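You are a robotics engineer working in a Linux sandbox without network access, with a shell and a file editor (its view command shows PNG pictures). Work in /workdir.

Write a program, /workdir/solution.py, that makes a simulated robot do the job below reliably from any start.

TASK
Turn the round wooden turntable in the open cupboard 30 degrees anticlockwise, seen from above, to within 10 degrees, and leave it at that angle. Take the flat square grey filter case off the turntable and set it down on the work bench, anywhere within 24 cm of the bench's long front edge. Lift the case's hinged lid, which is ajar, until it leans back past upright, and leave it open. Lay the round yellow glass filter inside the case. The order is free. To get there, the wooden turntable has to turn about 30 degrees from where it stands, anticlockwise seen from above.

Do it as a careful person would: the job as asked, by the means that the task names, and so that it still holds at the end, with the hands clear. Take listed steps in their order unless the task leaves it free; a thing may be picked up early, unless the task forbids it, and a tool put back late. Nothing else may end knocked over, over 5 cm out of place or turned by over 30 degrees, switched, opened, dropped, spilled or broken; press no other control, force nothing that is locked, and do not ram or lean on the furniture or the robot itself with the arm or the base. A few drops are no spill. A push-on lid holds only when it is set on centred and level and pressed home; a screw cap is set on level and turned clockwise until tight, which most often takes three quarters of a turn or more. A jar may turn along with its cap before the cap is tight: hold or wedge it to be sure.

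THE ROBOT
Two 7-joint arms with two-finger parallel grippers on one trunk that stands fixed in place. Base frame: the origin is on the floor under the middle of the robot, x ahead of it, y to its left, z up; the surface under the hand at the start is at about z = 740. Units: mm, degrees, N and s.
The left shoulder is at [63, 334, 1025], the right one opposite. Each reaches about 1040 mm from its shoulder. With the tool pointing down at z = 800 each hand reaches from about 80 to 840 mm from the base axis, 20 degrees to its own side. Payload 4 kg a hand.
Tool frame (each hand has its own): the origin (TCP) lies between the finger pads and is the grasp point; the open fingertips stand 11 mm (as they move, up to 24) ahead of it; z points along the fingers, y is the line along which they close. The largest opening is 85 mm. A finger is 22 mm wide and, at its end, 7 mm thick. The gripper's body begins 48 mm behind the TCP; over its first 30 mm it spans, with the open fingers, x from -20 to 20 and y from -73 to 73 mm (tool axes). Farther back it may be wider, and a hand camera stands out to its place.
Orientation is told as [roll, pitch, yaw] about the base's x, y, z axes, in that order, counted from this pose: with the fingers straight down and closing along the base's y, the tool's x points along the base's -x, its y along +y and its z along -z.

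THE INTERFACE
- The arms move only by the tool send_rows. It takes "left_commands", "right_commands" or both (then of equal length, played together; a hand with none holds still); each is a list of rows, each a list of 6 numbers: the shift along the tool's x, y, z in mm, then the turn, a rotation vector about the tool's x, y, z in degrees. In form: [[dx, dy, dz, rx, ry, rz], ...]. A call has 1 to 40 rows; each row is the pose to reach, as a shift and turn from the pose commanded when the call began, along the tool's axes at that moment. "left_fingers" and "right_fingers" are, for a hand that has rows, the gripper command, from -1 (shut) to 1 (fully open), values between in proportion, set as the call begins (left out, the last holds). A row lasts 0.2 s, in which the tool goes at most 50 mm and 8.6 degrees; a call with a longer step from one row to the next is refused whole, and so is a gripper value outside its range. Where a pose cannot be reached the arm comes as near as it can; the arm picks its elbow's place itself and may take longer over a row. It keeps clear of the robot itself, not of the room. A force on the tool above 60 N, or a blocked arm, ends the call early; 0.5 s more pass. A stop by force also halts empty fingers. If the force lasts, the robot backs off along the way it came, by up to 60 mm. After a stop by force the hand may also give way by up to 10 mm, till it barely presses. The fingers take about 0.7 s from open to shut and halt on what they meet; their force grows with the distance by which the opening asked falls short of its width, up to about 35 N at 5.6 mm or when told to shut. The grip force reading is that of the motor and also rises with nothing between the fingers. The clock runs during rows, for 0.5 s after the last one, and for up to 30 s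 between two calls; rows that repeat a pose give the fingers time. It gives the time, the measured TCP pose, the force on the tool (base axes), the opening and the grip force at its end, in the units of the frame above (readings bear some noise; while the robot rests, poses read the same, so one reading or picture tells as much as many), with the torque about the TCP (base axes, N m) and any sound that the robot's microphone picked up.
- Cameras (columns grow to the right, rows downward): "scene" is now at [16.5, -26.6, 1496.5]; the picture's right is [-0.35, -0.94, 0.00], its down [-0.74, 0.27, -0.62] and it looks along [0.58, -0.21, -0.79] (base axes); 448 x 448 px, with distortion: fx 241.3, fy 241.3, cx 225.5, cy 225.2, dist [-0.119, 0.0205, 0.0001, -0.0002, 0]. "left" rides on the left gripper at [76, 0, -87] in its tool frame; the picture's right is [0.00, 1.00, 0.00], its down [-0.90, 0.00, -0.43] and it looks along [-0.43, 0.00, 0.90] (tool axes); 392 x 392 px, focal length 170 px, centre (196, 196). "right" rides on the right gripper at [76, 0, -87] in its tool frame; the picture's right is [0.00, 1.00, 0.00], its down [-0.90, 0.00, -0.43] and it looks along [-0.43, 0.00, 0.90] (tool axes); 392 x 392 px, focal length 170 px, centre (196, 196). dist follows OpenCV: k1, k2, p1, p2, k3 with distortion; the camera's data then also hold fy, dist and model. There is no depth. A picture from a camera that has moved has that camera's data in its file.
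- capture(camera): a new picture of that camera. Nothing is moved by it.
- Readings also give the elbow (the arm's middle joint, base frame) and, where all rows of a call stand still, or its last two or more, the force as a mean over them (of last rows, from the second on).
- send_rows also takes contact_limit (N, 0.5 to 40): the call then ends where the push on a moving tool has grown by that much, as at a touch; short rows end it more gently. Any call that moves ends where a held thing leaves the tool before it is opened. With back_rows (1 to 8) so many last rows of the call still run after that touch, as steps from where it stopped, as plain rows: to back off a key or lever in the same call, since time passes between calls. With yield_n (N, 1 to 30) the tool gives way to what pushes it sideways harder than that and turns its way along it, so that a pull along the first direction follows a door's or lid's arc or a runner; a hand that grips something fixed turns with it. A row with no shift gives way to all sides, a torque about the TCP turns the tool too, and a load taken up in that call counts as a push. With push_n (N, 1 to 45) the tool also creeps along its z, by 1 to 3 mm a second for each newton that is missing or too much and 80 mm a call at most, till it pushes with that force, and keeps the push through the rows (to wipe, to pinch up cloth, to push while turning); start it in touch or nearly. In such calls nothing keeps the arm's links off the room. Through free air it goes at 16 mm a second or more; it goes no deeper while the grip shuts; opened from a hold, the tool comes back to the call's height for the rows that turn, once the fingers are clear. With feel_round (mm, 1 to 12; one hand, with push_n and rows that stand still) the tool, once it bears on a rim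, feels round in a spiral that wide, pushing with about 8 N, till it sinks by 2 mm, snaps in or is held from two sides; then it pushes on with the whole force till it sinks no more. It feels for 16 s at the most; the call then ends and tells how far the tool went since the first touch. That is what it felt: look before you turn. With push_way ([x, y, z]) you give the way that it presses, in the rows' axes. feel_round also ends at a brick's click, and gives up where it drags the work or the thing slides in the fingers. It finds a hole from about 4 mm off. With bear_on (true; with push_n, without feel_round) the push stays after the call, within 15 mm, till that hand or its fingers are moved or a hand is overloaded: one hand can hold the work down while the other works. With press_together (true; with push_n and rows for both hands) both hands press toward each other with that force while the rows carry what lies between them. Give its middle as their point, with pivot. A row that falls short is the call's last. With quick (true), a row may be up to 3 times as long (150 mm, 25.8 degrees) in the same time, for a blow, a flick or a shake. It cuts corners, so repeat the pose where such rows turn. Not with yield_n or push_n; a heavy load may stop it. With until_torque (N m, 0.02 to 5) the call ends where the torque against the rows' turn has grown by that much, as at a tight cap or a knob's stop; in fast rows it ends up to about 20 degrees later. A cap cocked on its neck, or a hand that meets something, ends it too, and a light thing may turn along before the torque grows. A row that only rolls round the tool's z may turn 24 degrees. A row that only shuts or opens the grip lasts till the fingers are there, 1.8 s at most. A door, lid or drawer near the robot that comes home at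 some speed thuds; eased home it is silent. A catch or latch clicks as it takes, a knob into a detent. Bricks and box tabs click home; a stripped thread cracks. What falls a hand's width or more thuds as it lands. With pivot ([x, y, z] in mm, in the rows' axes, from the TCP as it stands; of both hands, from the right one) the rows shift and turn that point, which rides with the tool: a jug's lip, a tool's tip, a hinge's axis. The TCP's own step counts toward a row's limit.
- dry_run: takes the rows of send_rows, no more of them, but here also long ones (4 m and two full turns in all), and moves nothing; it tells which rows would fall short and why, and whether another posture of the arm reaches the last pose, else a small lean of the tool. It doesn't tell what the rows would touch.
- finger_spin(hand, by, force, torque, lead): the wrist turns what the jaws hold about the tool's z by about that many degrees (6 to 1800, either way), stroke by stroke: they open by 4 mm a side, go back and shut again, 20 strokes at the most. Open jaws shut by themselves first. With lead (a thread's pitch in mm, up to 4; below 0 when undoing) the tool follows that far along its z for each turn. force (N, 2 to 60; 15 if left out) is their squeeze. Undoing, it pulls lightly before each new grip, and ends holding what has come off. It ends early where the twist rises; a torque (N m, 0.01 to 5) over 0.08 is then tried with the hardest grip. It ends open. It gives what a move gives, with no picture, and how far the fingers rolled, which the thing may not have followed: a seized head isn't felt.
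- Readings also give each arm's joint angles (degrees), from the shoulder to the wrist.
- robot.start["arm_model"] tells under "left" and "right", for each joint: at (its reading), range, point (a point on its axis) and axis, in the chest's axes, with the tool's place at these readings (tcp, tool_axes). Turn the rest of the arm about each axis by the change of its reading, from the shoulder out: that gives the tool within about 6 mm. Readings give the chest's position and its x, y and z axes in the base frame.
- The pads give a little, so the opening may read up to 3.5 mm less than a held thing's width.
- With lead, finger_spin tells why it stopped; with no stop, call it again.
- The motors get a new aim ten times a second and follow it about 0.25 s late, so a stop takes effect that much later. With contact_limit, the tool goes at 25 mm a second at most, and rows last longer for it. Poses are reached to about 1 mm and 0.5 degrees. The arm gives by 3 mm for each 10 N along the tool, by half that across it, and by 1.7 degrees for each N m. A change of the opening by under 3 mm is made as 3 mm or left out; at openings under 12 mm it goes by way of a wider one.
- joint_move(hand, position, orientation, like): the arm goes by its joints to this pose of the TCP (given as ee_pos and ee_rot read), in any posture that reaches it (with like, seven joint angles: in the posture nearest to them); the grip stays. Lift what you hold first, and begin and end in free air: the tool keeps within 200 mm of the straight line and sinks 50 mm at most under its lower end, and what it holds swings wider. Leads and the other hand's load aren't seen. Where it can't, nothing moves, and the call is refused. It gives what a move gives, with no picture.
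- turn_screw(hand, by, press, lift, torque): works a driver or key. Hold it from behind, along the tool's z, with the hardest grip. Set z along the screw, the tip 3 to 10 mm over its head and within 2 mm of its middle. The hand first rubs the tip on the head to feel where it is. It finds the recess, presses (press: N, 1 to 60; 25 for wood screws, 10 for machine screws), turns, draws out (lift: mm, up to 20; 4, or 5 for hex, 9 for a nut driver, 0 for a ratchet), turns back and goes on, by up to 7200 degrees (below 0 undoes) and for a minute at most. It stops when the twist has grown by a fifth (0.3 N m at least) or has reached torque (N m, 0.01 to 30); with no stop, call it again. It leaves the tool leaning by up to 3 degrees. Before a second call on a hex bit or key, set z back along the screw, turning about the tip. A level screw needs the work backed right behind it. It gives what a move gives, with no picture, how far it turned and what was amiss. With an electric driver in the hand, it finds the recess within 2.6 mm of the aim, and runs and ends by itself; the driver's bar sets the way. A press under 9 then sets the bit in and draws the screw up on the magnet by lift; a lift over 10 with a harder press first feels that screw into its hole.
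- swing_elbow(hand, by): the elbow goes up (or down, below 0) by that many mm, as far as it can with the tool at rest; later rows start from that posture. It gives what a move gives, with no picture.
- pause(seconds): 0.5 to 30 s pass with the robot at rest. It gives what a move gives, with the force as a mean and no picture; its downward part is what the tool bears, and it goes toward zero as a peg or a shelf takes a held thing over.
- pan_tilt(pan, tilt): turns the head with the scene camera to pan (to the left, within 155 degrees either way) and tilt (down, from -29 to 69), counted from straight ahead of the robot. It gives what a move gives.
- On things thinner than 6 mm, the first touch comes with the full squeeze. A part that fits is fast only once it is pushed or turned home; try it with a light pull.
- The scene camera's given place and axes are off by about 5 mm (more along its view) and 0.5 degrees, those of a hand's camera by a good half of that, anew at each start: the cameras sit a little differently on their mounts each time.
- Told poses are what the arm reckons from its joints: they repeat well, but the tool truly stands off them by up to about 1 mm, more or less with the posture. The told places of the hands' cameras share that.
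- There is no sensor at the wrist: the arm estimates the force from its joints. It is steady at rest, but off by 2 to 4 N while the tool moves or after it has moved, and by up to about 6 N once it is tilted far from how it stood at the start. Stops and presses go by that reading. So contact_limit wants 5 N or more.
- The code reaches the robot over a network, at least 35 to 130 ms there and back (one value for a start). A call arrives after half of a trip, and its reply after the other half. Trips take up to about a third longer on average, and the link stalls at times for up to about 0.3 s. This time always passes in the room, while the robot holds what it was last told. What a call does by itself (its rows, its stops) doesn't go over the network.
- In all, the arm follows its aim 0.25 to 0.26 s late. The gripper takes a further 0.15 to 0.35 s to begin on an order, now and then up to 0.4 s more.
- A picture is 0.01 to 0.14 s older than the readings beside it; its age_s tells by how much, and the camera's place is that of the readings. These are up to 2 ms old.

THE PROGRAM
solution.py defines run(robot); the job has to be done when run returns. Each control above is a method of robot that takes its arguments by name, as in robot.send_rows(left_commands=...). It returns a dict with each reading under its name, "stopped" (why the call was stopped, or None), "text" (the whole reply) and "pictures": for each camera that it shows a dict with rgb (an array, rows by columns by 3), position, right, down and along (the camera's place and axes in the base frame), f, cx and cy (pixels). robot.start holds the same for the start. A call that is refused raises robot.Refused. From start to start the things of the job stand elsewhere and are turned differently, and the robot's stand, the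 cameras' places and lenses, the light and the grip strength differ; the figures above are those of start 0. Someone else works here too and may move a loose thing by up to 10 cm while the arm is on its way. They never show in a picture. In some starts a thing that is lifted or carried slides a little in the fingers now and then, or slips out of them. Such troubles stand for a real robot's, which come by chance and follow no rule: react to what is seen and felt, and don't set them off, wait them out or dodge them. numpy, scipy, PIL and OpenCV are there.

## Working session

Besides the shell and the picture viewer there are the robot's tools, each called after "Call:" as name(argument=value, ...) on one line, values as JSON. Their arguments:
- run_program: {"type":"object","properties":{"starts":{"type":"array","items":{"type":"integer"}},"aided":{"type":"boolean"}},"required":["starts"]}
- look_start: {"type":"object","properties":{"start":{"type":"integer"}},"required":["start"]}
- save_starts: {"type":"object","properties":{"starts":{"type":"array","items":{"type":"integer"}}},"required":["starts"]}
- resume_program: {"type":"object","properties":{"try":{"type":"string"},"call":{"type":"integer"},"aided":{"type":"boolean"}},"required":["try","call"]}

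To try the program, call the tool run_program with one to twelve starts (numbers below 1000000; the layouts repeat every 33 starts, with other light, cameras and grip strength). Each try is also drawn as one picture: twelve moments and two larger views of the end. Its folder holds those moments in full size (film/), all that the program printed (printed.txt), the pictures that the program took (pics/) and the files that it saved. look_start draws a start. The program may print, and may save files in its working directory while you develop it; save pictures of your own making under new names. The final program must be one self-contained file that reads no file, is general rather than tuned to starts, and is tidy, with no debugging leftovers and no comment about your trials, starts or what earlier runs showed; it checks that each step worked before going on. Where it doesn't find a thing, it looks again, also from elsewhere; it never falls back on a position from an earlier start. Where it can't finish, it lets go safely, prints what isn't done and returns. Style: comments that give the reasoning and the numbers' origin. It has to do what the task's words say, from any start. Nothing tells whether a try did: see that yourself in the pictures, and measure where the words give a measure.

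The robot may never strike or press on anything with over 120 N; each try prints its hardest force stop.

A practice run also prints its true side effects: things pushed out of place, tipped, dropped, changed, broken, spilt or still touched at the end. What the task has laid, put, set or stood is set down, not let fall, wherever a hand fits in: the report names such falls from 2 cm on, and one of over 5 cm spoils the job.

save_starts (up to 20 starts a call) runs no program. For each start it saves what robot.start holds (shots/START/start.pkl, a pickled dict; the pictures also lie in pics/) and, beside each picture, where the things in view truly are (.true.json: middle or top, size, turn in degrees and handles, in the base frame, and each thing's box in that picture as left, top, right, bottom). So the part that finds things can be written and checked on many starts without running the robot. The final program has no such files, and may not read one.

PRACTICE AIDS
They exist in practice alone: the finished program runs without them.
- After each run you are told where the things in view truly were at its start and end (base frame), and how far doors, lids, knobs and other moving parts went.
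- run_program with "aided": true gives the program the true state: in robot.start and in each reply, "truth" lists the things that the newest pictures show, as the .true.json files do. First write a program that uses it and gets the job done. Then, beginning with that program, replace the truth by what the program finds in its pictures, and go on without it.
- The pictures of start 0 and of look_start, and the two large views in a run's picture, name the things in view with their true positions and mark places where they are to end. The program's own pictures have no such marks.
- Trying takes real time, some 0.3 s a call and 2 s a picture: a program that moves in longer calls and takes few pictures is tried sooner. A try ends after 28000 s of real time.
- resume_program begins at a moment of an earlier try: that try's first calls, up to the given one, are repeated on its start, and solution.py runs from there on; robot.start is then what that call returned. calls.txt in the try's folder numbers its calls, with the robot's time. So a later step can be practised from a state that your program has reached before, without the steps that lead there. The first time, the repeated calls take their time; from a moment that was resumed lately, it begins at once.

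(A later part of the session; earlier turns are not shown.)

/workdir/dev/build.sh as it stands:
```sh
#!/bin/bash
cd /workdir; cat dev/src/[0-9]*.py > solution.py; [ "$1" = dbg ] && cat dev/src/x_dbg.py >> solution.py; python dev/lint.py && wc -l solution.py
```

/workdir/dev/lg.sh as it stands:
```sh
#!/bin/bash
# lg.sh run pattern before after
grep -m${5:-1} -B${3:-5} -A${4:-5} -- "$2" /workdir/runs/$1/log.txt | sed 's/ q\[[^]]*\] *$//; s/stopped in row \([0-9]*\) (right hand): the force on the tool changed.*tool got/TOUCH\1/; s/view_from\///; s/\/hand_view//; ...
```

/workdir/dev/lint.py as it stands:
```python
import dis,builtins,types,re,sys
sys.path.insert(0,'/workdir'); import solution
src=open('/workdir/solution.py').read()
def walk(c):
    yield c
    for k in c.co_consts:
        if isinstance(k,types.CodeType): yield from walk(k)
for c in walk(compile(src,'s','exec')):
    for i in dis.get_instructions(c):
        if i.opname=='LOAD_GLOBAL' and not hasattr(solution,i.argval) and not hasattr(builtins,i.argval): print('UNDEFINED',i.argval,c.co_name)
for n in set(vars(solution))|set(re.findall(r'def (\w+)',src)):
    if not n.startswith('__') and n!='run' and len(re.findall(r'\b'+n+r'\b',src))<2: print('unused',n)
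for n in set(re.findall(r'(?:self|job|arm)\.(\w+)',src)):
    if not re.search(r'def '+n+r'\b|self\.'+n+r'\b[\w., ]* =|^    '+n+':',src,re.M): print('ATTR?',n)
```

```bash
cd /workdir && cat dev/src/10_geometry.py dev/src/20_vision.py
```

```text
"""Turn the turntable, bring the filter case to the bench, open it, lay the yellow filter in.

The right arm does all the work and the left one stands aside. Where things are comes from
the pictures; the constants are the sizes of things and of the hand. Units: mm, degrees, N.
"""

import itertools
from contextlib import contextmanager, suppress
from dataclasses import dataclass, replace
from operator import itemgetter

import cv2
import numpy as np
from scipy import ndimage
from scipy.spatial.transform import Rotation

# ---------------------------------------------------------------------------------------
# What the task asks
# ---------------------------------------------------------------------------------------

TURN_GOAL = 30.0
TURN_SLACK = 4.0        # well inside the 10 degrees allowed
STRIP_DEPTH = 240.0     # the case has to stand this near to the bench's front edge
LID_GOAL = 118.0        # leaves room for the hand over the tray; the hinge stops at 125
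LID_ENOUGH = 105.0      # clearly past upright

# ---------------------------------------------------------------------------------------
# Sizes, as measured on the things and on the hand
# ---------------------------------------------------------------------------------------

BENCH_Z = 740.0
TABLE_RADIUS, TABLE_THICK = 165.0, 20.0
TABLE_OVER_BENCH = 243.0            # height of the turntable's top on the cupboard's shelf
TRAY_HALF, TRAY_HIGH, WALL = 47.0, 14.0, 3.0
HINGE = np.array([-48.0, 0.0, 15.0])    # in the case's frame, see Case
LID_LONG = 95.0
LID_AJAR = 25.0
FILTER_RADIUS, FILTER_THICK = 31.5, 7.0
GLASS_RADIUS = 27.0
PAD_HALF = 11.0                     # half the width of a finger
FULL_GAP = 85.0

X, Y, UP = np.eye(3)
TOOL_DOWN = np.diag([-1.0, 1.0, -1.0])  # the tool's axes at roll = pitch = yaw = 0


class Trouble(Exception):
    """A step did not work; the text says what was seen or felt."""


class NoRoom(Trouble):
    """A move was not begun, since it would come too near to something."""

    def __str__(self):
        return "there is no free way for the arm"


# ---------------------------------------------------------------------------------------
# Geometry
# ---------------------------------------------------------------------------------------

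def norm(v):
    return np.linalg.norm(v, axis=-1)


def unit(v):
    v = np.asarray(v, float)
    return v / np.maximum(norm(v), 1e-9)[..., None]


def wrap(angle, period=360.0):
    return (angle + period / 2) % period - period / 2


def heading(azimuth):
    a = np.radians(azimuth)
    return np.stack([np.cos(a), np.sin(a), np.zeros_like(a)], axis=-1)


def azimuth_of(v):
    return float(np.degrees(np.arctan2(v[1], v[0])))


def spin(rotation_vector):
    return Rotation.from_rotvec(rotation_vector, degrees=True).as_matrix()


def spin_vector(matrix):
    return Rotation.from_matrix(matrix).as_rotvec(degrees=True)


@dataclass(frozen=True)
class Pose:
    """A frame: its origin p and its axes as the columns of R."""
    p: np.ndarray
    R: np.ndarray

    def __matmul__(self, other):
        return Pose(self.p + self.R @ other.p, self.R @ other.R)

    def inverse(self):
        return Pose(-self.R.T @ self.p, self.R.T)

    def place(self, points):
        return np.asarray(points, float) @ self.R.T + self.p

    def local(self, points):
        return (points - self.p) @ self.R

    def shifted(self, by):
        return Pose(self.p + by, self.R)

    def backed(self, distance, ceiling=np.inf):
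        """Moved back along its own z, though to no greater height than the ceiling."""
        return Pose(np.minimum(self.p - distance * self.R[:, 2], [np.inf, np.inf, ceiling]), self.R)

    def turned(self, rotation_vector, about):
        turn = spin(rotation_vector)
        return Pose(about + turn @ (self.p - about), turn @ self.R)


def upright(p, azimuth):
    return Pose(np.asarray(p, float), spin(azimuth * UP))


def pointing(p, azimuth, dip, roll=0.0):
    """The tool with its fingers toward an azimuth, dipping; at roll 0 the camera is on top."""
    return Pose(np.asarray(p, float),
                spin(azimuth * UP) @ spin((dip - 270.0) * Y) @ spin((roll + 180.0) * UP))


def subdivided(poses, step, turn_step):
    """The poses after the first, with straight moves between them cut into short ones."""
    fine = []
    for a, b in zip(poses, poses[1:]):
        turn = spin_vector(b.R @ a.R.T)
        count = int(np.ceil(max(norm(b.p - a.p) / step, norm(turn) / turn_step, 1)))
        fine += [Pose(a.p + s * (b.p - a.p), spin(s * turn) @ a.R)
                 for s in np.arange(1, count + 1) / count]
    return fine


def arc(pose, axis, about, angle):
    """Poses on a circle about an axis; chords of 3 degrees stay within 0.1 mm of it."""
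    count = int(np.ceil(max(abs(angle) / 3.0, 1)))
    return [pose.turned(axis * angle * k / count, about) for k in range(1, count + 1)]


def tip_lead(gap):
    """How far the fingertips stand ahead of the TCP: they swing on links 57 mm long."""
    return np.sqrt(57.15 ** 2 - (gap / 2 - 4.9) ** 2) - 32.5


@dataclass(frozen=True)
class Case:
    """The filter case. Its frame: middle of the underside, x from the hinge to the tab."""
    pose: Pose
    lid: float

    @property
    def facing(self):
        return azimuth_of(self.pose.R[:, 0])

    @property
    def tilt(self):
        return float(np.degrees(np.arccos(np.clip(self.pose.R[2, 2], -1, 1))))

    @property
    def lid_pose(self):
        """The lid's frame: middle of the hinge, x along the lid, z out of its labelled face."""
        return self.pose @ Pose(HINGE, spin(-self.lid * Y))


# ---------------------------------------------------------------------------------------
# Pictures, and fitting outlines to them
# ---------------------------------------------------------------------------------------

def blurred(image, sigma):
    return cv2.GaussianBlur(image, (0, 0), sigma)


class View:
    """A picture with its camera, which stands as told unless a better pose is given."""

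    def __init__(self, picture, pose=None):
        self.rgb = np.asarray(picture["rgb"], np.float32)
        axes = np.column_stack([picture["right"], picture["down"], picture["along"]])
        self.pose = pose or Pose(np.array(picture["position"], float), spin(spin_vector(axes)))
        self.focal = np.array([picture["f"], picture.get("fy", picture["f"])])
        self.centre = np.array([picture["cx"], picture["cy"]]) - 0.5    # counted from pixel middles
        self.bend = picture.get("dist", (0.0, 0.0))[:2]
        # The colour gradient's structure tensor. Dividing by the contrast round about lets
        # a faint clean edge count nearly as much as a strong one, and wood grain less.
        level = blurred(self.rgb, 0.6)
        du, dv = (cv2.Sobel(level, cv2.CV_32F, a, 1 - a, scale=1 / 8) for a in (1, 0))
        tensor = np.stack([du * du, du * dv, dv * dv], axis=-1).mean(axis=2)
        usual = blurred(np.sqrt(tensor[..., 0] + tensor[..., 2]) + 0.02 * level.mean(axis=2), 4.0) + 0.8
        self.tensor = tensor / usual[..., None] ** 2
        # About 0 on grey and black things, 0.2 on the bench and 0.5 on the turntable.
        self.warmth = (level[..., 0] - level[..., 2]) / (level[..., 0] + level[..., 2] + 20)

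    def project(self, points):
        inside = self.pose.local(points)
        flat = inside[..., :2] / np.maximum(inside[..., 2:], 1e-3)
        r2 = np.minimum((flat ** 2).sum(axis=-1, keepdims=True), 3.0)
        return self.centre + self.focal * flat * (1 + self.bend[0] * r2 + self.bend[1] * r2 ** 2)

    def covers(self, points):
        pixels = self.project(points)
        return ((pixels > 1) & (pixels < len(self.rgb) - 2)).all(axis=-1)

    def sample(self, image, points):
        """An image's values where a 2-D array of points shows; 0 outside the picture."""
        pixels = np.clip(self.project(points), -9, 9999).astype(np.float32)
        return cv2.remap(image, pixels, None, cv2.INTER_LINEAR)

    def edge_strength(self, points, directions, blur=0.0):
        """How well the picture has an edge at each point that runs in the given direction."""
        du, dv = np.moveaxis(unit(self.project(points + directions) - self.project(points)), -1, 0)
        uu, uv, vv = np.moveaxis(self.sample(blurred(self.tensor, blur) if blur else self.tensor, points), -1, 0)
        along = np.maximum(uu * du * du + 2 * uv * du * dv + vv * dv * dv, 0)
        return np.sqrt(np.maximum(uu + vv - along, 0)) - np.sqrt(along)


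def maximise(score, start, spread, rounds=14, crowd=150):
    """Climb a score of many parameter sets at once by the cross-entropy method."""
    random = np.random.default_rng(0)
    best, shape = np.array(start, float), np.diag(np.square(spread))
    for _ in range(rounds):
        trials = random.multivariate_normal(best, shape, crowd)
        trials[0] = best
        elite = trials[np.argsort(score(trials))[-crowd // 10:]]
        shape = 0.3 * shape + 0.7 * (elite - best).T @ (elite - best) / len(elite)
        best = elite.mean(axis=0)
    return best, float(score(best[None])[0])


def strokes(corners, spacing):
    """Points along a chain of straight lines, each with its direction: shape (n, 2, 3)."""
    corners = np.asarray(corners, float)
    rows = []
    for a, b in zip(corners, corners[1:]):
        count = max(int(round(norm(b - a) / spacing)), 1)
        rows += [(a + (b - a) * (k + 0.5) / count, unit(b - a)) for k in range(count)]
    return np.array(rows)


def oblong(x0, x1, half_width, z, spacing):
    return strokes([(x0, -half_width, z), (x1, -half_width, z), (x1, half_width, z),
                    (x0, half_width, z), (x0, -half_width, z)], spacing)


def grid(xs, ys, z):
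    x, y = np.meshgrid(xs, ys, indexing="ij")
    return np.stack([x, y, np.full(x.shape, float(z))], axis=-1)
```

```bash
cd /workdir && cat dev/src/30_things.py dev/src/35_bench.py dev/src/40_room.py
```

```text
# ---------------------------------------------------------------------------------------
# Finding things
# ---------------------------------------------------------------------------------------

def camera_mount(view, tool):
    """The hand camera's pose in the tool's frame, from where it sees the open pads.

    The told place is some millimetres out, which is more than the fingers have to spare
    beside the tray's wall. Also gives how well the pads' outline fitted.
    """
    tip, root, half = tip_lead(FULL_GAP), tip_lead(FULL_GAP) - 35.4, 10.4   # as the pads show
    outline = []
    for side in (-1, 1):
        face, rubber, back = side * (FULL_GAP / 2 + np.array([0, 1.9, 7.3]))
        outline += [strokes([(half, rubber, tip), (half, rubber, root)], 2.5),
                    strokes([(half, back, tip), (half, back, root)], 2.5),
                    strokes([(half, face, tip), (-half, face, tip), (-half, face, root)], 2.5),
                    strokes([(half, face, tip), (half, back, tip)], 1.2),
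                    strokes([(half, rubber, root), (half, back, root)], 1.0)]
    outline = np.concatenate(outline)
    seen = view.pose.inverse() @ tool
    points, directions = seen.place(outline[:, 0]), outline[:, 1] @ tool.R.T

    def score(x, blur=0.0):     # x: shift along the camera's axes, roll about its view
        moved = points @ spin(x[:, 3:] * UP).transpose(0, 2, 1) + x[:, None, :3]
        return view.edge_strength(view.pose.place(moved), directions, blur).mean(axis=1)

    rough, _ = maximise(lambda x: score(x, 1.5), np.zeros(4), [4, 4, 4, 0.1], rounds=8, crowd=1000)
    x, fit = maximise(score, rough, [0.6, 0.6, 0.6, 0.3])
    return (Pose(x[:3], spin(x[3] * UP)) @ seen).inverse(), fit


def hidden(points, eye, low, high):
    """Which points a box hides from the eye; all in the box's frame."""
    toward = eye - points + 1e-9
    a, b = (np.add(low, 0.2) - points) / toward, (np.subtract(high, 0.2) - points) / toward
    return np.maximum(np.minimum(a, b).max(axis=-1), 0) < np.maximum(a, b).min(axis=-1)


def case_outline(case, view, spacing):
    """The case's edges that a view shows.

    Gives points with directions (in the tray's or the lid's frame), which of them belong to
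    the lid, and their shares of the outline's length in the picture. The sizes are those
    that show in pictures: the rim is too thin for two edges and counts as one.
    """
    outer, rim, front, top, under = 46.8, 45.2, 94.3, 1.75, -1.25
    tray = np.r_[oblong(-rim, rim, rim, TRAY_HIGH, spacing), oblong(-outer, outer, outer, 0, spacing)]
    label = oblong(30.0, 61.3, 34.4, top, spacing)
    tab = strokes([(front, -11.5, top), (102, -11.5, top), (102, 11.5, top), (front, 11.5, top)], spacing)
    outline = np.r_[tray, oblong(-0.5, front, outer, top, spacing),
                    oblong(-0.5, front, outer, under, spacing), label, tab]
    on_lid = np.arange(len(outline)) >= len(tray)
    blocks = [(case.lid_pose, (-0.5, -outer, under), (front, outer, top)),
              (case.pose, (-outer, -outer, 0), (outer, outer, WALL))]
    blocks += [(case.pose @ upright([0, 0, 0], side), (rim, -outer, 0), (outer, outer, TRAY_HIGH))
               for side in (0, 90, 180, 270)]
    (points,), (directions,) = place_outline(outline, on_lid, case, np.zeros((1, 7)))
    shown = ~np.any([hidden(frame.local(points), frame.local(view.pose.p), *corners)
                     for frame, *corners in blocks], axis=0)
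    outline, on_lid, points, directions = outline[shown], on_lid[shown], points[shown], directions[shown]
    # Edges that fall on each other in the picture, as those of a lid seen edge-on, count once.
    pixels = view.project(points) @ [1, 1j]
    pieces = spacing * (view.project(points + directions) @ [1, 1j] - pixels) + 1e-6
    apart = (pixels[:, None] - pixels) / pieces         # along and across each piece, in its lengths
    overlap = np.maximum(1 - np.abs(apart.real), 0) * np.exp(-(apart.imag * np.abs(pieces) / 1.7) ** 2)
    length = np.abs(pieces) / overlap.sum(axis=1)
    pictured = length * view.covers(points)             # up to 40 % may lie outside the picture
    return outline, on_lid, pictured / max(pictured.sum(), 0.6 * length.sum())


def place_outline(outline, on_lid, case, changes):
    """An outline in the base frame for many changes of the case (shift, turn, lid angle)."""
    tray = spin(changes[:, 3:6]) @ case.pose.R
    lid = tray @ spin(-(case.lid + changes[:, 6:]) * Y)
    flat = outline.reshape(-1, 3)
    both = np.where(np.repeat(on_lid, 2)[:, None], flat @ lid.transpose(0, 2, 1), flat @ tray.transpose(0, 2, 1))
    origin = (case.pose.p + changes[:, :3])[:, None] + on_lid[:, None] * (tray @ HINGE)[:, None]
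    return both[:, ::2] + origin, both[:, 1::2]


def fit_case(view, case, reach=3.0, tilt=0.0):
    """The case's pose near a guess (some `reach` mm, `tilt` degrees off), and how well it fits."""
    lift = reach if tilt else 0.0       # a level case stays on what it stands on
    spread = np.array([reach, reach, lift, tilt, tilt, reach, reach]) + 1e-6
    for blur, spacing, share in ((1.2, 7.0, 1.0), (0.0, 3.5, 0.3)):
        outline, on_lid, weight = case_outline(case, view, spacing)

        def score(changes, cap=np.inf):
            strength = view.edge_strength(*place_outline(outline, on_lid, case, changes), blur)
            return np.minimum(strength, cap) @ weight

        x, _ = maximise(score, np.zeros(7), share * spread, rounds=12, crowd=200)
        fit = score(x[None], cap=1.0)[0]    # a few strong edges must not make up for missing ones
        case = Case(Pose(case.pose.p + x[:3], spin(x[3:6]) @ case.pose.R), case.lid + x[6])
    return case, fit


def search_case(view, places, lids, expected=None):
    """The best fit of the case as expected, or standing at one of the places and facing any way."""
    middle, guesses = places.mean(axis=0), []
    shifts = (places - middle)[:, None]
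    wood = max(np.percentile(view.sample(view.warmth, places[None]), 70), 0.1)
    grey = np.clip(3 - 3.5 * view.warmth / wood, 0, 1)
    border = oblong(-38, 38, 38, 0, 25)[:, 0]       # clear of the edges, and of a filter in the tray

    def greyness(case, shifts):
        points = np.r_[case.pose.place(border + WALL * UP), case.lid_pose.place(border + TRAY_HALF * X)]
        return view.sample(grey, points + shifts).mean(axis=1)

    for facing, lid in itertools.product(range(0, 360, 8), lids):
        case = Case(upright(middle, facing), lid)
        outline, on_lid, weight = case_outline(case, view, 20.0)
        points, directions = place_outline(outline, on_lid, case, np.zeros((1, 7)))
        score = (np.minimum(view.edge_strength(points + shifts, directions, 1.2), 1.0) @ weight
                 + 0.4 * greyness(case, shifts))
        guesses.append((Case(upright(places[score.argmax()], facing), lid), score.max()))
    guesses = [case for case, _ in sorted(guesses, key=itemgetter(1))[-8:]] + [expected]
    found = []
    for case, fit in (fit_case(view, guess, 4.0) for guess in guesses if guess):
        possible = norm(places - case.pose.p).min() < 12 and -5 < case.lid < 130
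        # Edges round bare wood are no case, however well they fit.
        found.append((case, possible * fit * min(1, 0.4 + greyness(case, np.zeros((1, 1, 3)))[0])))
    return max(found, key=itemgetter(1))


def fit_turntable(view, guess, reach):
    """The middle of the turntable's top near a guess, and how well its outline fits."""
    around, rounding = np.arange(0, 360, 3.0), 2.0
    core = guess + (TABLE_RADIUS - rounding) * heading(around) - TABLE_THICK / 2 * UP
    directions = heading(around + 90)
    # The outline is where lines of sight graze the rounded rim: on top behind, below in front.
    outward = unit(np.cross(core - view.pose.p, directions))
    rim = core + rounding * outward + (TABLE_THICK / 2 - rounding) * np.sign(outward) * UP

    def score(x, blur=0.0):
        points = rim + np.c_[x, 0 * x[:, 0]][:, None]
        within, without = (view.sample(view.warmth, points + out * heading(around)) for out in (-8, 8))
        return (view.edge_strength(points, directions, blur) + 3 * np.minimum(within - without, 0.25)).mean(axis=1)

    rough, _ = maximise(lambda x: score(x, 1.0), [0, 0], [reach, reach], rounds=6, crowd=1000)
    x, fit = maximise(score, rough, [1.5, 1.5], rounds=8)
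    return guess + [*x, 0], fit


def find_turntable(view):
    """The turntable anywhere at its height: a disc of its size, warmer in colour than all else."""
    places = grid(np.arange(400, 1300, 10), np.arange(-800, 800, 10), BENCH_Z + TABLE_OVER_BENCH)
    wood = np.clip(view.sample(view.warmth, places) - 0.35, 0, 0.15)
    disc = cv2.getStructuringElement(cv2.MORPH_ELLIPSE, (33, 33)).astype(np.float32)
    return fit_turntable(view, places.reshape(-1, 3)[cv2.filter2D(wood, -1, disc).argmax()], 35)


def grain_direction(view, top, case=None):
    """The azimuth in which the turntable's grain runs, which tells how far it has turned."""
    steps = np.arange(-150.0, 150.0, 1.5)
    places = top + grid(steps, steps, 0)
    wood = np.log(view.sample(view.rgb[..., :2].sum(axis=2), places) + 20)
    bare = norm(places - top) < 140
    for frame, half, high in ((case.pose, 55, 20), (case.lid_pose @ upright([48, 0, 0], 0), 60, 5)) if case else ():
        bare &= ~hidden(frame.local(places), frame.local(view.pose.p), (-half, -half, -5), (half, half, high))
    streaks = np.clip(wood - blurred(wood, 5), -0.1, 0.1)[bare]
    # Summed along the right direction the streaks add up; along any other they cancel.
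    azimuths = np.arange(0, 180, 0.5)
    across = (places - top)[bare] @ heading(azimuths + 90).T
    power = [(np.bincount(((row + 150) / 2).astype(int), streaks) ** 2).sum() for row in across.T]
    power = ndimage.gaussian_filter1d(power, 1.5, mode="wrap")
    return azimuths[power.argmax()], power.max() / np.median(power)


def find_filter(view, near, reach):
    """Where the filter lies within reach of a place, at that place's height.

    Also gives the match, up to 1, with a yellow disc that has nothing yellow round it.
    """
    cell = max(1.0, reach / 150)
    steps, span = np.arange(-reach - 40, reach + 40, cell), np.arange(-(38 // cell), 38 // cell + 1) * cell
    places = near + grid(steps, steps, 0)
    _, green, blue = np.moveaxis(blurred(view.rgb, 0.8), -1, 0)
    yellow = (green - blue) / (green + blue + 10)       # bench 0.1 to 0.2, glass over 0.5
    yellow = view.sample(np.clip((yellow - 0.25) / 0.15, 0, 1), places)
    radius = norm(grid(span, span, 0))
    glass, round_it = radius < GLASS_RADIUS, (radius >= GLASS_RADIUS) & (radius < 38)
    match = cv2.filter2D(yellow, -1, glass / glass.sum() - round_it / round_it.sum())
    return places.reshape(-1, 3)[blurred(match, 2).argmax()], float(match.max())


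def find_bench_edge(view):
    """The x of the bench's front edge: the farthest line across the front with dark beyond it.

    The floor may be as light as the bench, but the robot's dark base lies behind at least an
    eighth of the edge. So the edge scores over 1, and joints between planks under 0.1.
    """
    xs = np.arange(100.0, 420.0, 2.0)
    places, light = grid(xs, np.arange(-300, 300, 5), BENCH_Z), np.log(view.rgb.mean(axis=2) + 5)
    drop = view.sample(light, places + 4 * X) - view.sample(light, places - 4 * X)
    line = view.edge_strength(places, Y).mean(axis=1) * np.percentile(drop, 88, axis=1)
    peaks = xs[(line > 0.3) & (line == ndimage.maximum_filter1d(line, 7))]
    return peaks[-1] if len(peaks) else None


def bare_bench(view, places):
    """Which places have the bench's wood behind them; shadows on it keep its hue."""
    front = grid(np.arange(260, 500, 10), np.arange(-500, 500, 10), BENCH_Z)
    front = front[view.covers(front)][None]     # most of this is bare, so it tells the wood's colour
    warm, light = blurred(view.warmth, 0.8), blurred(view.rgb.mean(axis=2), 1.0)
    wood = ((warm > 0.4 * np.median(view.sample(warm, front)))
            & (light > 0.3 * np.median(view.sample(light, front))))
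    # Shiny things mirror the wood in streaks; shrinking the wood by 3 pixels wipes those out.
    return view.sample(ndimage.binary_erosion(wood, iterations=3).astype(np.float32), places) > 0.5


# ---------------------------------------------------------------------------------------
# The room, as distances to what the arm must not touch
# ---------------------------------------------------------------------------------------

def box(pose, low, high):
    """A solid as a function: the distance of points from a box, negative inside."""
    middle, half = (np.add(high, low)) / 2, np.subtract(high, low) / 2

    def distance(points):
        over = np.abs(pose.local(points) - middle) - half
        return norm(np.maximum(over, 0)) + np.minimum(over.max(axis=-1), 0)
    return distance


def drum(top, radius, height):
    def distance(points):
        out = norm(points[..., :2] - top[:2]) - radius
        over = np.abs(points[..., 2] - top[2] + height / 2) - height / 2
        return np.hypot(np.maximum(out, 0), np.maximum(over, 0)) + np.minimum(np.maximum(out, over), 0)
    return distance


def rod(a, b, radius):
    def distance(points):
        along = np.clip((points - a) @ (b - a) / ((b - a) @ (b - a)), 0, 1)
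        return norm(points - a - along[..., None] * (b - a)) - radius
    return distance


def cupboard_solids(frame):
    """The cupboard round the middle of the turntable's top, x pointing into it."""
    door = frame @ upright([-125, -155, 0], 218)
    return [box(frame, (-140, 175, -243), (300, 700, 250)),     # the shut left half
            box(frame, (-140, -210, -243), (300, -145, 250)),   # right side
            box(frame, (-150, -220, 205), (300, 700, 250)),     # top
            box(frame, (-80, -220, 250), (300, 700, 500)),      # what stands on it
            box(frame, (-95, -210, -243), (300, 700, -33)),     # shelf and what is under it
            box(frame, (-140, -210, -243), (300, 700, -190)),   # sill
            box(frame, (-185, 225, -170), (-140, 255, -20)),    # handle of the shut door
            box(door, (0, -15, -243), (370, 60, 225))]          # the open door


def case_solids(case):
    return [box(case.pose, (-TRAY_HALF, -TRAY_HALF, 0), (TRAY_HALF, TRAY_HALF, TRAY_HIGH)),
            box(case.lid_pose, (0, -TRAY_HALF, -2), (LID_LONG + 8, TRAY_HALF, 2))]


def clutter_solid(views, low, high, filter_place):
    """What else stands on the bench: all space between two corners that no view sees through."""
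    cell = 8.0
    cells = np.stack(np.meshgrid(*map(np.arange, low, high, [cell] * 3), indexing="ij"), axis=-1)
    free = np.any([bare_bench(view, cells.reshape(len(cells), -1, 3)) for view in views], axis=0)
    free = free.reshape(cells.shape[:3]) | (norm((cells - filter_place)[..., :2]) < FILTER_RADIUS + 12)
    # Nothing floats, though a lens overhangs its foot by up to two cells.
    free |= ndimage.minimum_filter(np.logical_or.accumulate(free, axis=2), size=(5, 5, 1))
    field = ndimage.distance_transform_edt(free, sampling=cell)

    def distance(points):
        within = np.clip(points, low, high)
        index = np.moveaxis((within - low) / cell, -1, 0)
        return np.hypot(ndimage.map_coordinates(field, index, order=1, mode="nearest"),
                        norm(points - within)) - cell / 2
    return distance


class Room(dict):
    """Lists of solids by name."""

    def distance(self, points, names=None):
        nearest = np.full(points.shape[:-1], 1e3)
        for name in self if names is None else names:
            for solid in self.get(name, ()):
                nearest = np.minimum(nearest, solid(points))
        return nearest

    @contextmanager
    def without(self, name):
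        """For plans in which that thing will be elsewhere or in the hand."""
        solids = self.pop(name)
        try:
            yield
        finally:
            self[name] = solids
```

```bash
cd /workdir && cat dev/src/x_dbg.py; cat dev/ed.py; cat dev/common.py
```

```text
_run = run
def run(robot):
    import contextlib,traceback,pickle,time,sys,io
    np.set_printoptions(precision=1,suppress=True,linewidth=200)
    G=globals(); data=[]; K={}; S={}; t0=time.process_time(); out=sys.stdout; notes=[]
    def tr(d):
        for t in d.get('truth',[]): K[t['name']+('_top' if 'top' in t else '')]=t
    tr(robot.start)
    def fmt(x):
        if isinstance(x,Case): return f'Case({x.pose.p} f{x.facing:.1f} l{x.lid:.1f})'
        if isinstance(x,Pose): return f'Pose({x.p})'
        if isinstance(x,Plan): return f'Plan({x.way[0].p} z{x.way[0].R[:,2]} q{x.posture.round()} sp{x.spare:.0f})'
        if isinstance(x,tuple): return ' '.join(map(fmt,x))
        if isinstance(x,(float,np.floating)): return f'{x:.2f}'
        return str(x)[:150]
    def trace(owner,name,extra=None):
        f=owner[name] if isinstance(owner,dict) else getattr(owner,name)
        def g(*a,**k):
            r=f(*a,**k); print(f'  [{time.process_time()-t0:.0f}]',name,fmt(r),extra(*a,**k) if extra else ''); return r
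        owner.__setitem__(name,g) if isinstance(owner,dict) else setattr(owner,name,g)
    for n in ('camera_mount','search_case','fit_turntable','grain_direction','find_filter','find_bench_edge'): trace(G,n)
    st=lambda a,*_,**k:f"t{a.reading['clock']} {a.pose.p} gap {a.gap} F{a.reading[a.side+'_wrist_force']} q{a.posture.round()} {a.reading.get('sound','')}"
    trace(Arm,'plan'); trace(Arm,'travel',st); trace(Arm,'feel',st); trace(Arm,'lower')
    for n in ('confirm_case','handy_angle','plan_carrying'): trace(Job,n)
    trace(Job,'look_at_table',lambda j,*a,**k:f'turned {j.turned:.1f}')
    init=Job.__init__
    def init2(j,r): init(j,r); S['job']=j
    Job.__init__=init2
    class R:
        def __getattr__(s,n): return getattr(robot,n)
        def joint_move(s,**k):
            a=S['job'].arm; t=a.reading['clock']
            try: d=robot.joint_move(**k)
            except robot.Refused as e:
                print('  [] JM REFUSED',np.round(k['position']),'from',a.posture.round(),'like',np.round(k['like'])); raise
            q=np.array(d['right_joint angles']); print('  [] JM',np.round(k['position']),'like',np.round(k['like']),'off',(q-k['like']).round(),'dt',round(d['clock']-t,1),'FAR' if np.abs(q-k['like']).max()>15 else '')
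            return d
        def capture(s,camera):
            d=robot.capture(camera=camera); tr(d); j=S['job']
            tag='/'.join(f.name for f in traceback.extract_stack()[-5:-1] if f.name!='g')
            data.append(dict(tag=tag,cam=camera,pic=d['pictures'][camera],truth=dict(K),p=j.arm.pose.p,R=j.arm.pose.R,gap=j.arm.gap,mount=j.mount and (j.mount.p,j.mount.R)))
            g=lambda n,*k:[K[n].get(a) for a in k] if n in K else ''
            print('PIC',len(data)-1,tag,g('wooden turntable','centre','now'),g('grey filter case','centre','yaw','tilt'),g('grey filter case lid','now'),g('yellow filter','centre','tilt'))
            return d
    with open('log.txt','w') as f, contextlib.redirect_stdout(f):
        try: _run(R())
        except Exception: traceback.print_exc(file=f)
    pickle.dump(data,open('data.pkl','wb'))
    print(''.join(l for l in open('log.txt') if not l.startswith(('  [','PIC')))[-1500:])
def sub(f,*pairs):
    s=open('/workdir/dev/src/'+f).read()
    for a,b in pairs:
        assert s.count(a)==1,(f,a,s.count(a))
        s=s.replace(a,b)
    open('/workdir/dev/src/'+f,'w').write(s)
def cut(f,a,b,new):
    s=open('/workdir/dev/src/'+f).read(); i=s.index(a); j=s.index(b,i+1) if b else len(s)
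    open('/workdir/dev/src/'+f,'w').write(s[:i]+new+s[j:])
import time,pickle,glob,sys,os
for _f in sorted(glob.glob('/workdir/dev/src/[0-9]*.py')): exec(compile(open(_f).read(),_f,'exec'))
from PIL import Image,ImageDraw
np.set_printoptions(precision=2,suppress=True,linewidth=200)
def records(pat='0*',tags=None):
    for f in sorted(glob.glob(f'/workdir/runs/{pat}/data.pkl')):
        for r in pickle.load(open(f,'rb')):
            r['run']=f.split('/')[-2]
            if tags is None or r['tag'] in tags: yield r
def true_case(r):
    K=r['truth']; return Case(upright(np.array(K['grey filter case_top']['top'])-3*UP,K['grey filter case']['yaw']-90),K['grey filter case lid']['now'])
def true_C(r): return np.array(r['truth']['wooden turntable']['centre'])+10*UP
def crop(view,pts,size=600,pad=15,marks=None,text='',gain=1.0):
    px=view.project(pts); lo=px.min(0)-pad; hi=px.max(0)+pad; c=(lo+hi)/2; h=(hi-lo).max()/2; s=size/(2*h)
    M=np.array([[s,0,size/2-s*c[0]],[0,s,size/2-s*c[1]]])
    im=Image.fromarray(np.clip(gain*cv2.warpAffine(view.rgb,M,(size,size),flags=cv2.INTER_CUBIC),0,255).astype(np.uint8)); d=ImageDraw.Draw(im)
    if marks is not None:
        for u,v in view.project(marks)*s+M[:,2]: d.ellipse([u-1,v-1,u+1,v+1],fill=(0,255,0))
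    d.text((3,3),text,fill=(0,255,255)); return im
def sheet(ims,cols,out='/workdir/v/a.png'):
    w,h=max(i.width for i in ims),max(i.height for i in ims); W=Image.new('RGB',(w*cols,h*-(-len(ims)//cols)))
    for k,i in enumerate(ims): W.paste(i,(w*(k%cols),h*(k//cols)))
    W.save(out)
_M={}
def view_of(r):
    if r['cam']!='right': return View(r['pic'])
    if r['run'] not in _M:
        d='/workdir/runs/'+r['run']+'/mount.pkl'
        if not os.path.exists(d):
            c=next(records(r['run'],['calib'])); m=camera_mount(View(c['pic']),Pose(c['p'],c['R']))[0]; pickle.dump((m.p,m.R),open(d,'wb'))
        _M[r['run']]=Pose(*pickle.load(open(d,'rb')))
    return View(r['pic'],Pose(r['p'],r['R'])@_M[r['run']])
_old_view_of=view_of
def view_of(r):
    if r['cam']=='right' and 'mount' in r: return View(r['pic'],r['mount'] and Pose(r['p'],r['R'])@Pose(*r['mount']))
    return _old_view_of(r)
class Fake:
    def __init__(s,n): s.start=pickle.load(open(f'/workdir/shots/{n}/start.pkl','rb'))
def offline_job(n):
    import json
    j=Job(Fake(n)); T={t['name']+('_top' if 'top' in t else ''):t for t in json.load(open(f'/workdir/shots/{n}/pics/000_scene.true.json'))['things']}
    r=dict(truth=T); top=true_C(r); j.note_table(top); j.edge=top[0]-720; j.case=true_case(r)
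    F=np.array(T['yellow filter']['centre']); F[2]=740; j.note_filter(F)
    views=[View(j.robot.start['pictures'][s]) for s in ('left','right')]
    j.room['clutter']=[clutter_solid(views,np.array([j.edge+15,-500,744]),np.array([top[0]-160,450,890]),F)]
    return j
def explain(j,plan,touching=(),load=NO_LOAD):
    kin=j.arm.kinematics; q=plan.posture[None]
    for pose in [plan.way[0]]+subdivided(plan.way,40,15):
        q,miss,ag=kin.toward(q,pose,5); balls=np.r_[HAND_BALLS]
        d={n:j.room.distance(pose.place(balls[:,:3]),[n])-balls[:,3] for n in j.room}; n=min(d,key=lambda n:d[n].min())
        print(pose.p.round(),q[0].round(),'ag',ag.round(3),'clear',j.arm.clearance(q,plan.gap,touching,load).round(),n,d[n].argmin(),d[n].min().round())
def pic_file(path):
    import json
    d=json.load(open(path+'.json')); d=d.get('camera',d); d['rgb']=np.array(Image.open(path+'.png').convert('RGB')); return d
```

```bash
cd /workdir && grep -c "left the tool" runs/*/printed.txt | grep -v ':0'; for r in 007_start1 010_start1 011_start23 015_start23 016_start23; do echo == $r; grep -v '^  \[\|^PIC' runs/$r/printed.txt | tail -5 | cut -c1-200; done
```

```text
runs/017_start48/printed.txt:1
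runs/020_start89/printed.txt:1
runs/023_start1/printed.txt:1
runs/023_start23/printed.txt:2
== 007_start1
== 010_start1
== 011_start23
== 015_start23
  File "solution.py", line 406, in find_turntable
    wood = np.clip(view.sample(warmth(view.rgb), places) - 0.35, 0, 0.15)
                               ^^^^^^
NameError: name 'warmth' is not defined

== 016_start23
Done: turntable at 29 degrees, lid at 116 degrees.
```

```bash
cd /workdir && dev/build.sh dbg
```

```text
ATTR? get
ATTR? pop
1460 solution.py
```

```bash
cd /workdir && wc -l solution.py && tail -5 solution.py | cut -c1-150 && ls runs | tail -8; for r in 023_start1 023_start23; do dev/lg.sh $r 'row 9 .*left the tool' 12 4; done
```

```text
1460 solution.py
    with open('log.txt','w') as f, contextlib.redirect_stdout(f):
        try: _run(R())
        except Exception: traceback.print_exc(file=f)
    pickle.dump(data,open('data.pkl','wb'))
    print(''.join(l for l in open('log.txt') if not l.startswith(('  [','PIC')))[-1500:])
021_start23
021_start32
022_start0
022_start23
022_start32
023_start1
023_start23
023_start32
 [114] travel t338.9 [215.3 18.8 860.4] gap 84.7 F[-0.6, 0.2, 0.8]
PIC 23 attempt/lay_filter/take_filter [[910, -190, 973], 29.4] [[337, -171, 747], -60, 0] [118] [[221, 22, 743], 0]
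 [114] find_filter [222.3 19.3 740. ] 0.57 
 [114] feel t342.6 [221.9 19.4 789.2] gap 84.7 F[-1, 0.4, 0.8]
PIC 24 attempt/lay_filter/take_filter [[910, -190, 973], 29.4] [[337, -171, 747], -60, 0] [118] [[221, 22, 743], 0]
 [114] find_filter [219.3 22.3 740. ] 0.85 
 [114] feel t344.4 [219. 22.7 760.7] gap 84.7 F[-1.6, 0.4, 1.4]
PIC 25 attempt/lay_filter/take_filter [[910, -190, 973], 29.4] [[337, -171, 747], -60, 0] [118] [[221, 22, 743], 0]
 [114] find_filter [221.3 22.3 740. ] 0.90 
 [114] feel t345.3 [222.3 23. 759.9] gap 84.7 F[-1.7, -0.2, 0.9]
 [114] feel t347.1 [221.9 22.4 759.9] gap 62.7 F[-1.3, 1, 0.3]
 [114] feel t348.5 [221.8 22.1 790.4] gap 62.7 F[-0.9, 0.9, 0.1]
 [114] feel stopped in row 9 (right hand): the held thing left the tool; the commanded pose is now the measured one t350.7 [ 257.9 -121.9 790.5] gap 49.0 F[-1.2, 0.6, -0.1]
 [114] feel t352.2 [ 258. -122.2 790.5] gap 70.3 F[-0.9, 0.7, 0]
 [114] feel t353.8 [ 257.4 -122.3 890.6] gap 70.3 F[0.1, -0.4, 0.4]
laying the filter in the case: stopped in row 9 (right hand): the held thing left the tool; the commanded pose is now the measured one
 [115] plan Plan([ 357.4 -274.3 829.4] z[-0.1 0.6 -0.8] q[-41. 40. -26. 122. -26. 44. 141.] sp34) 
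```

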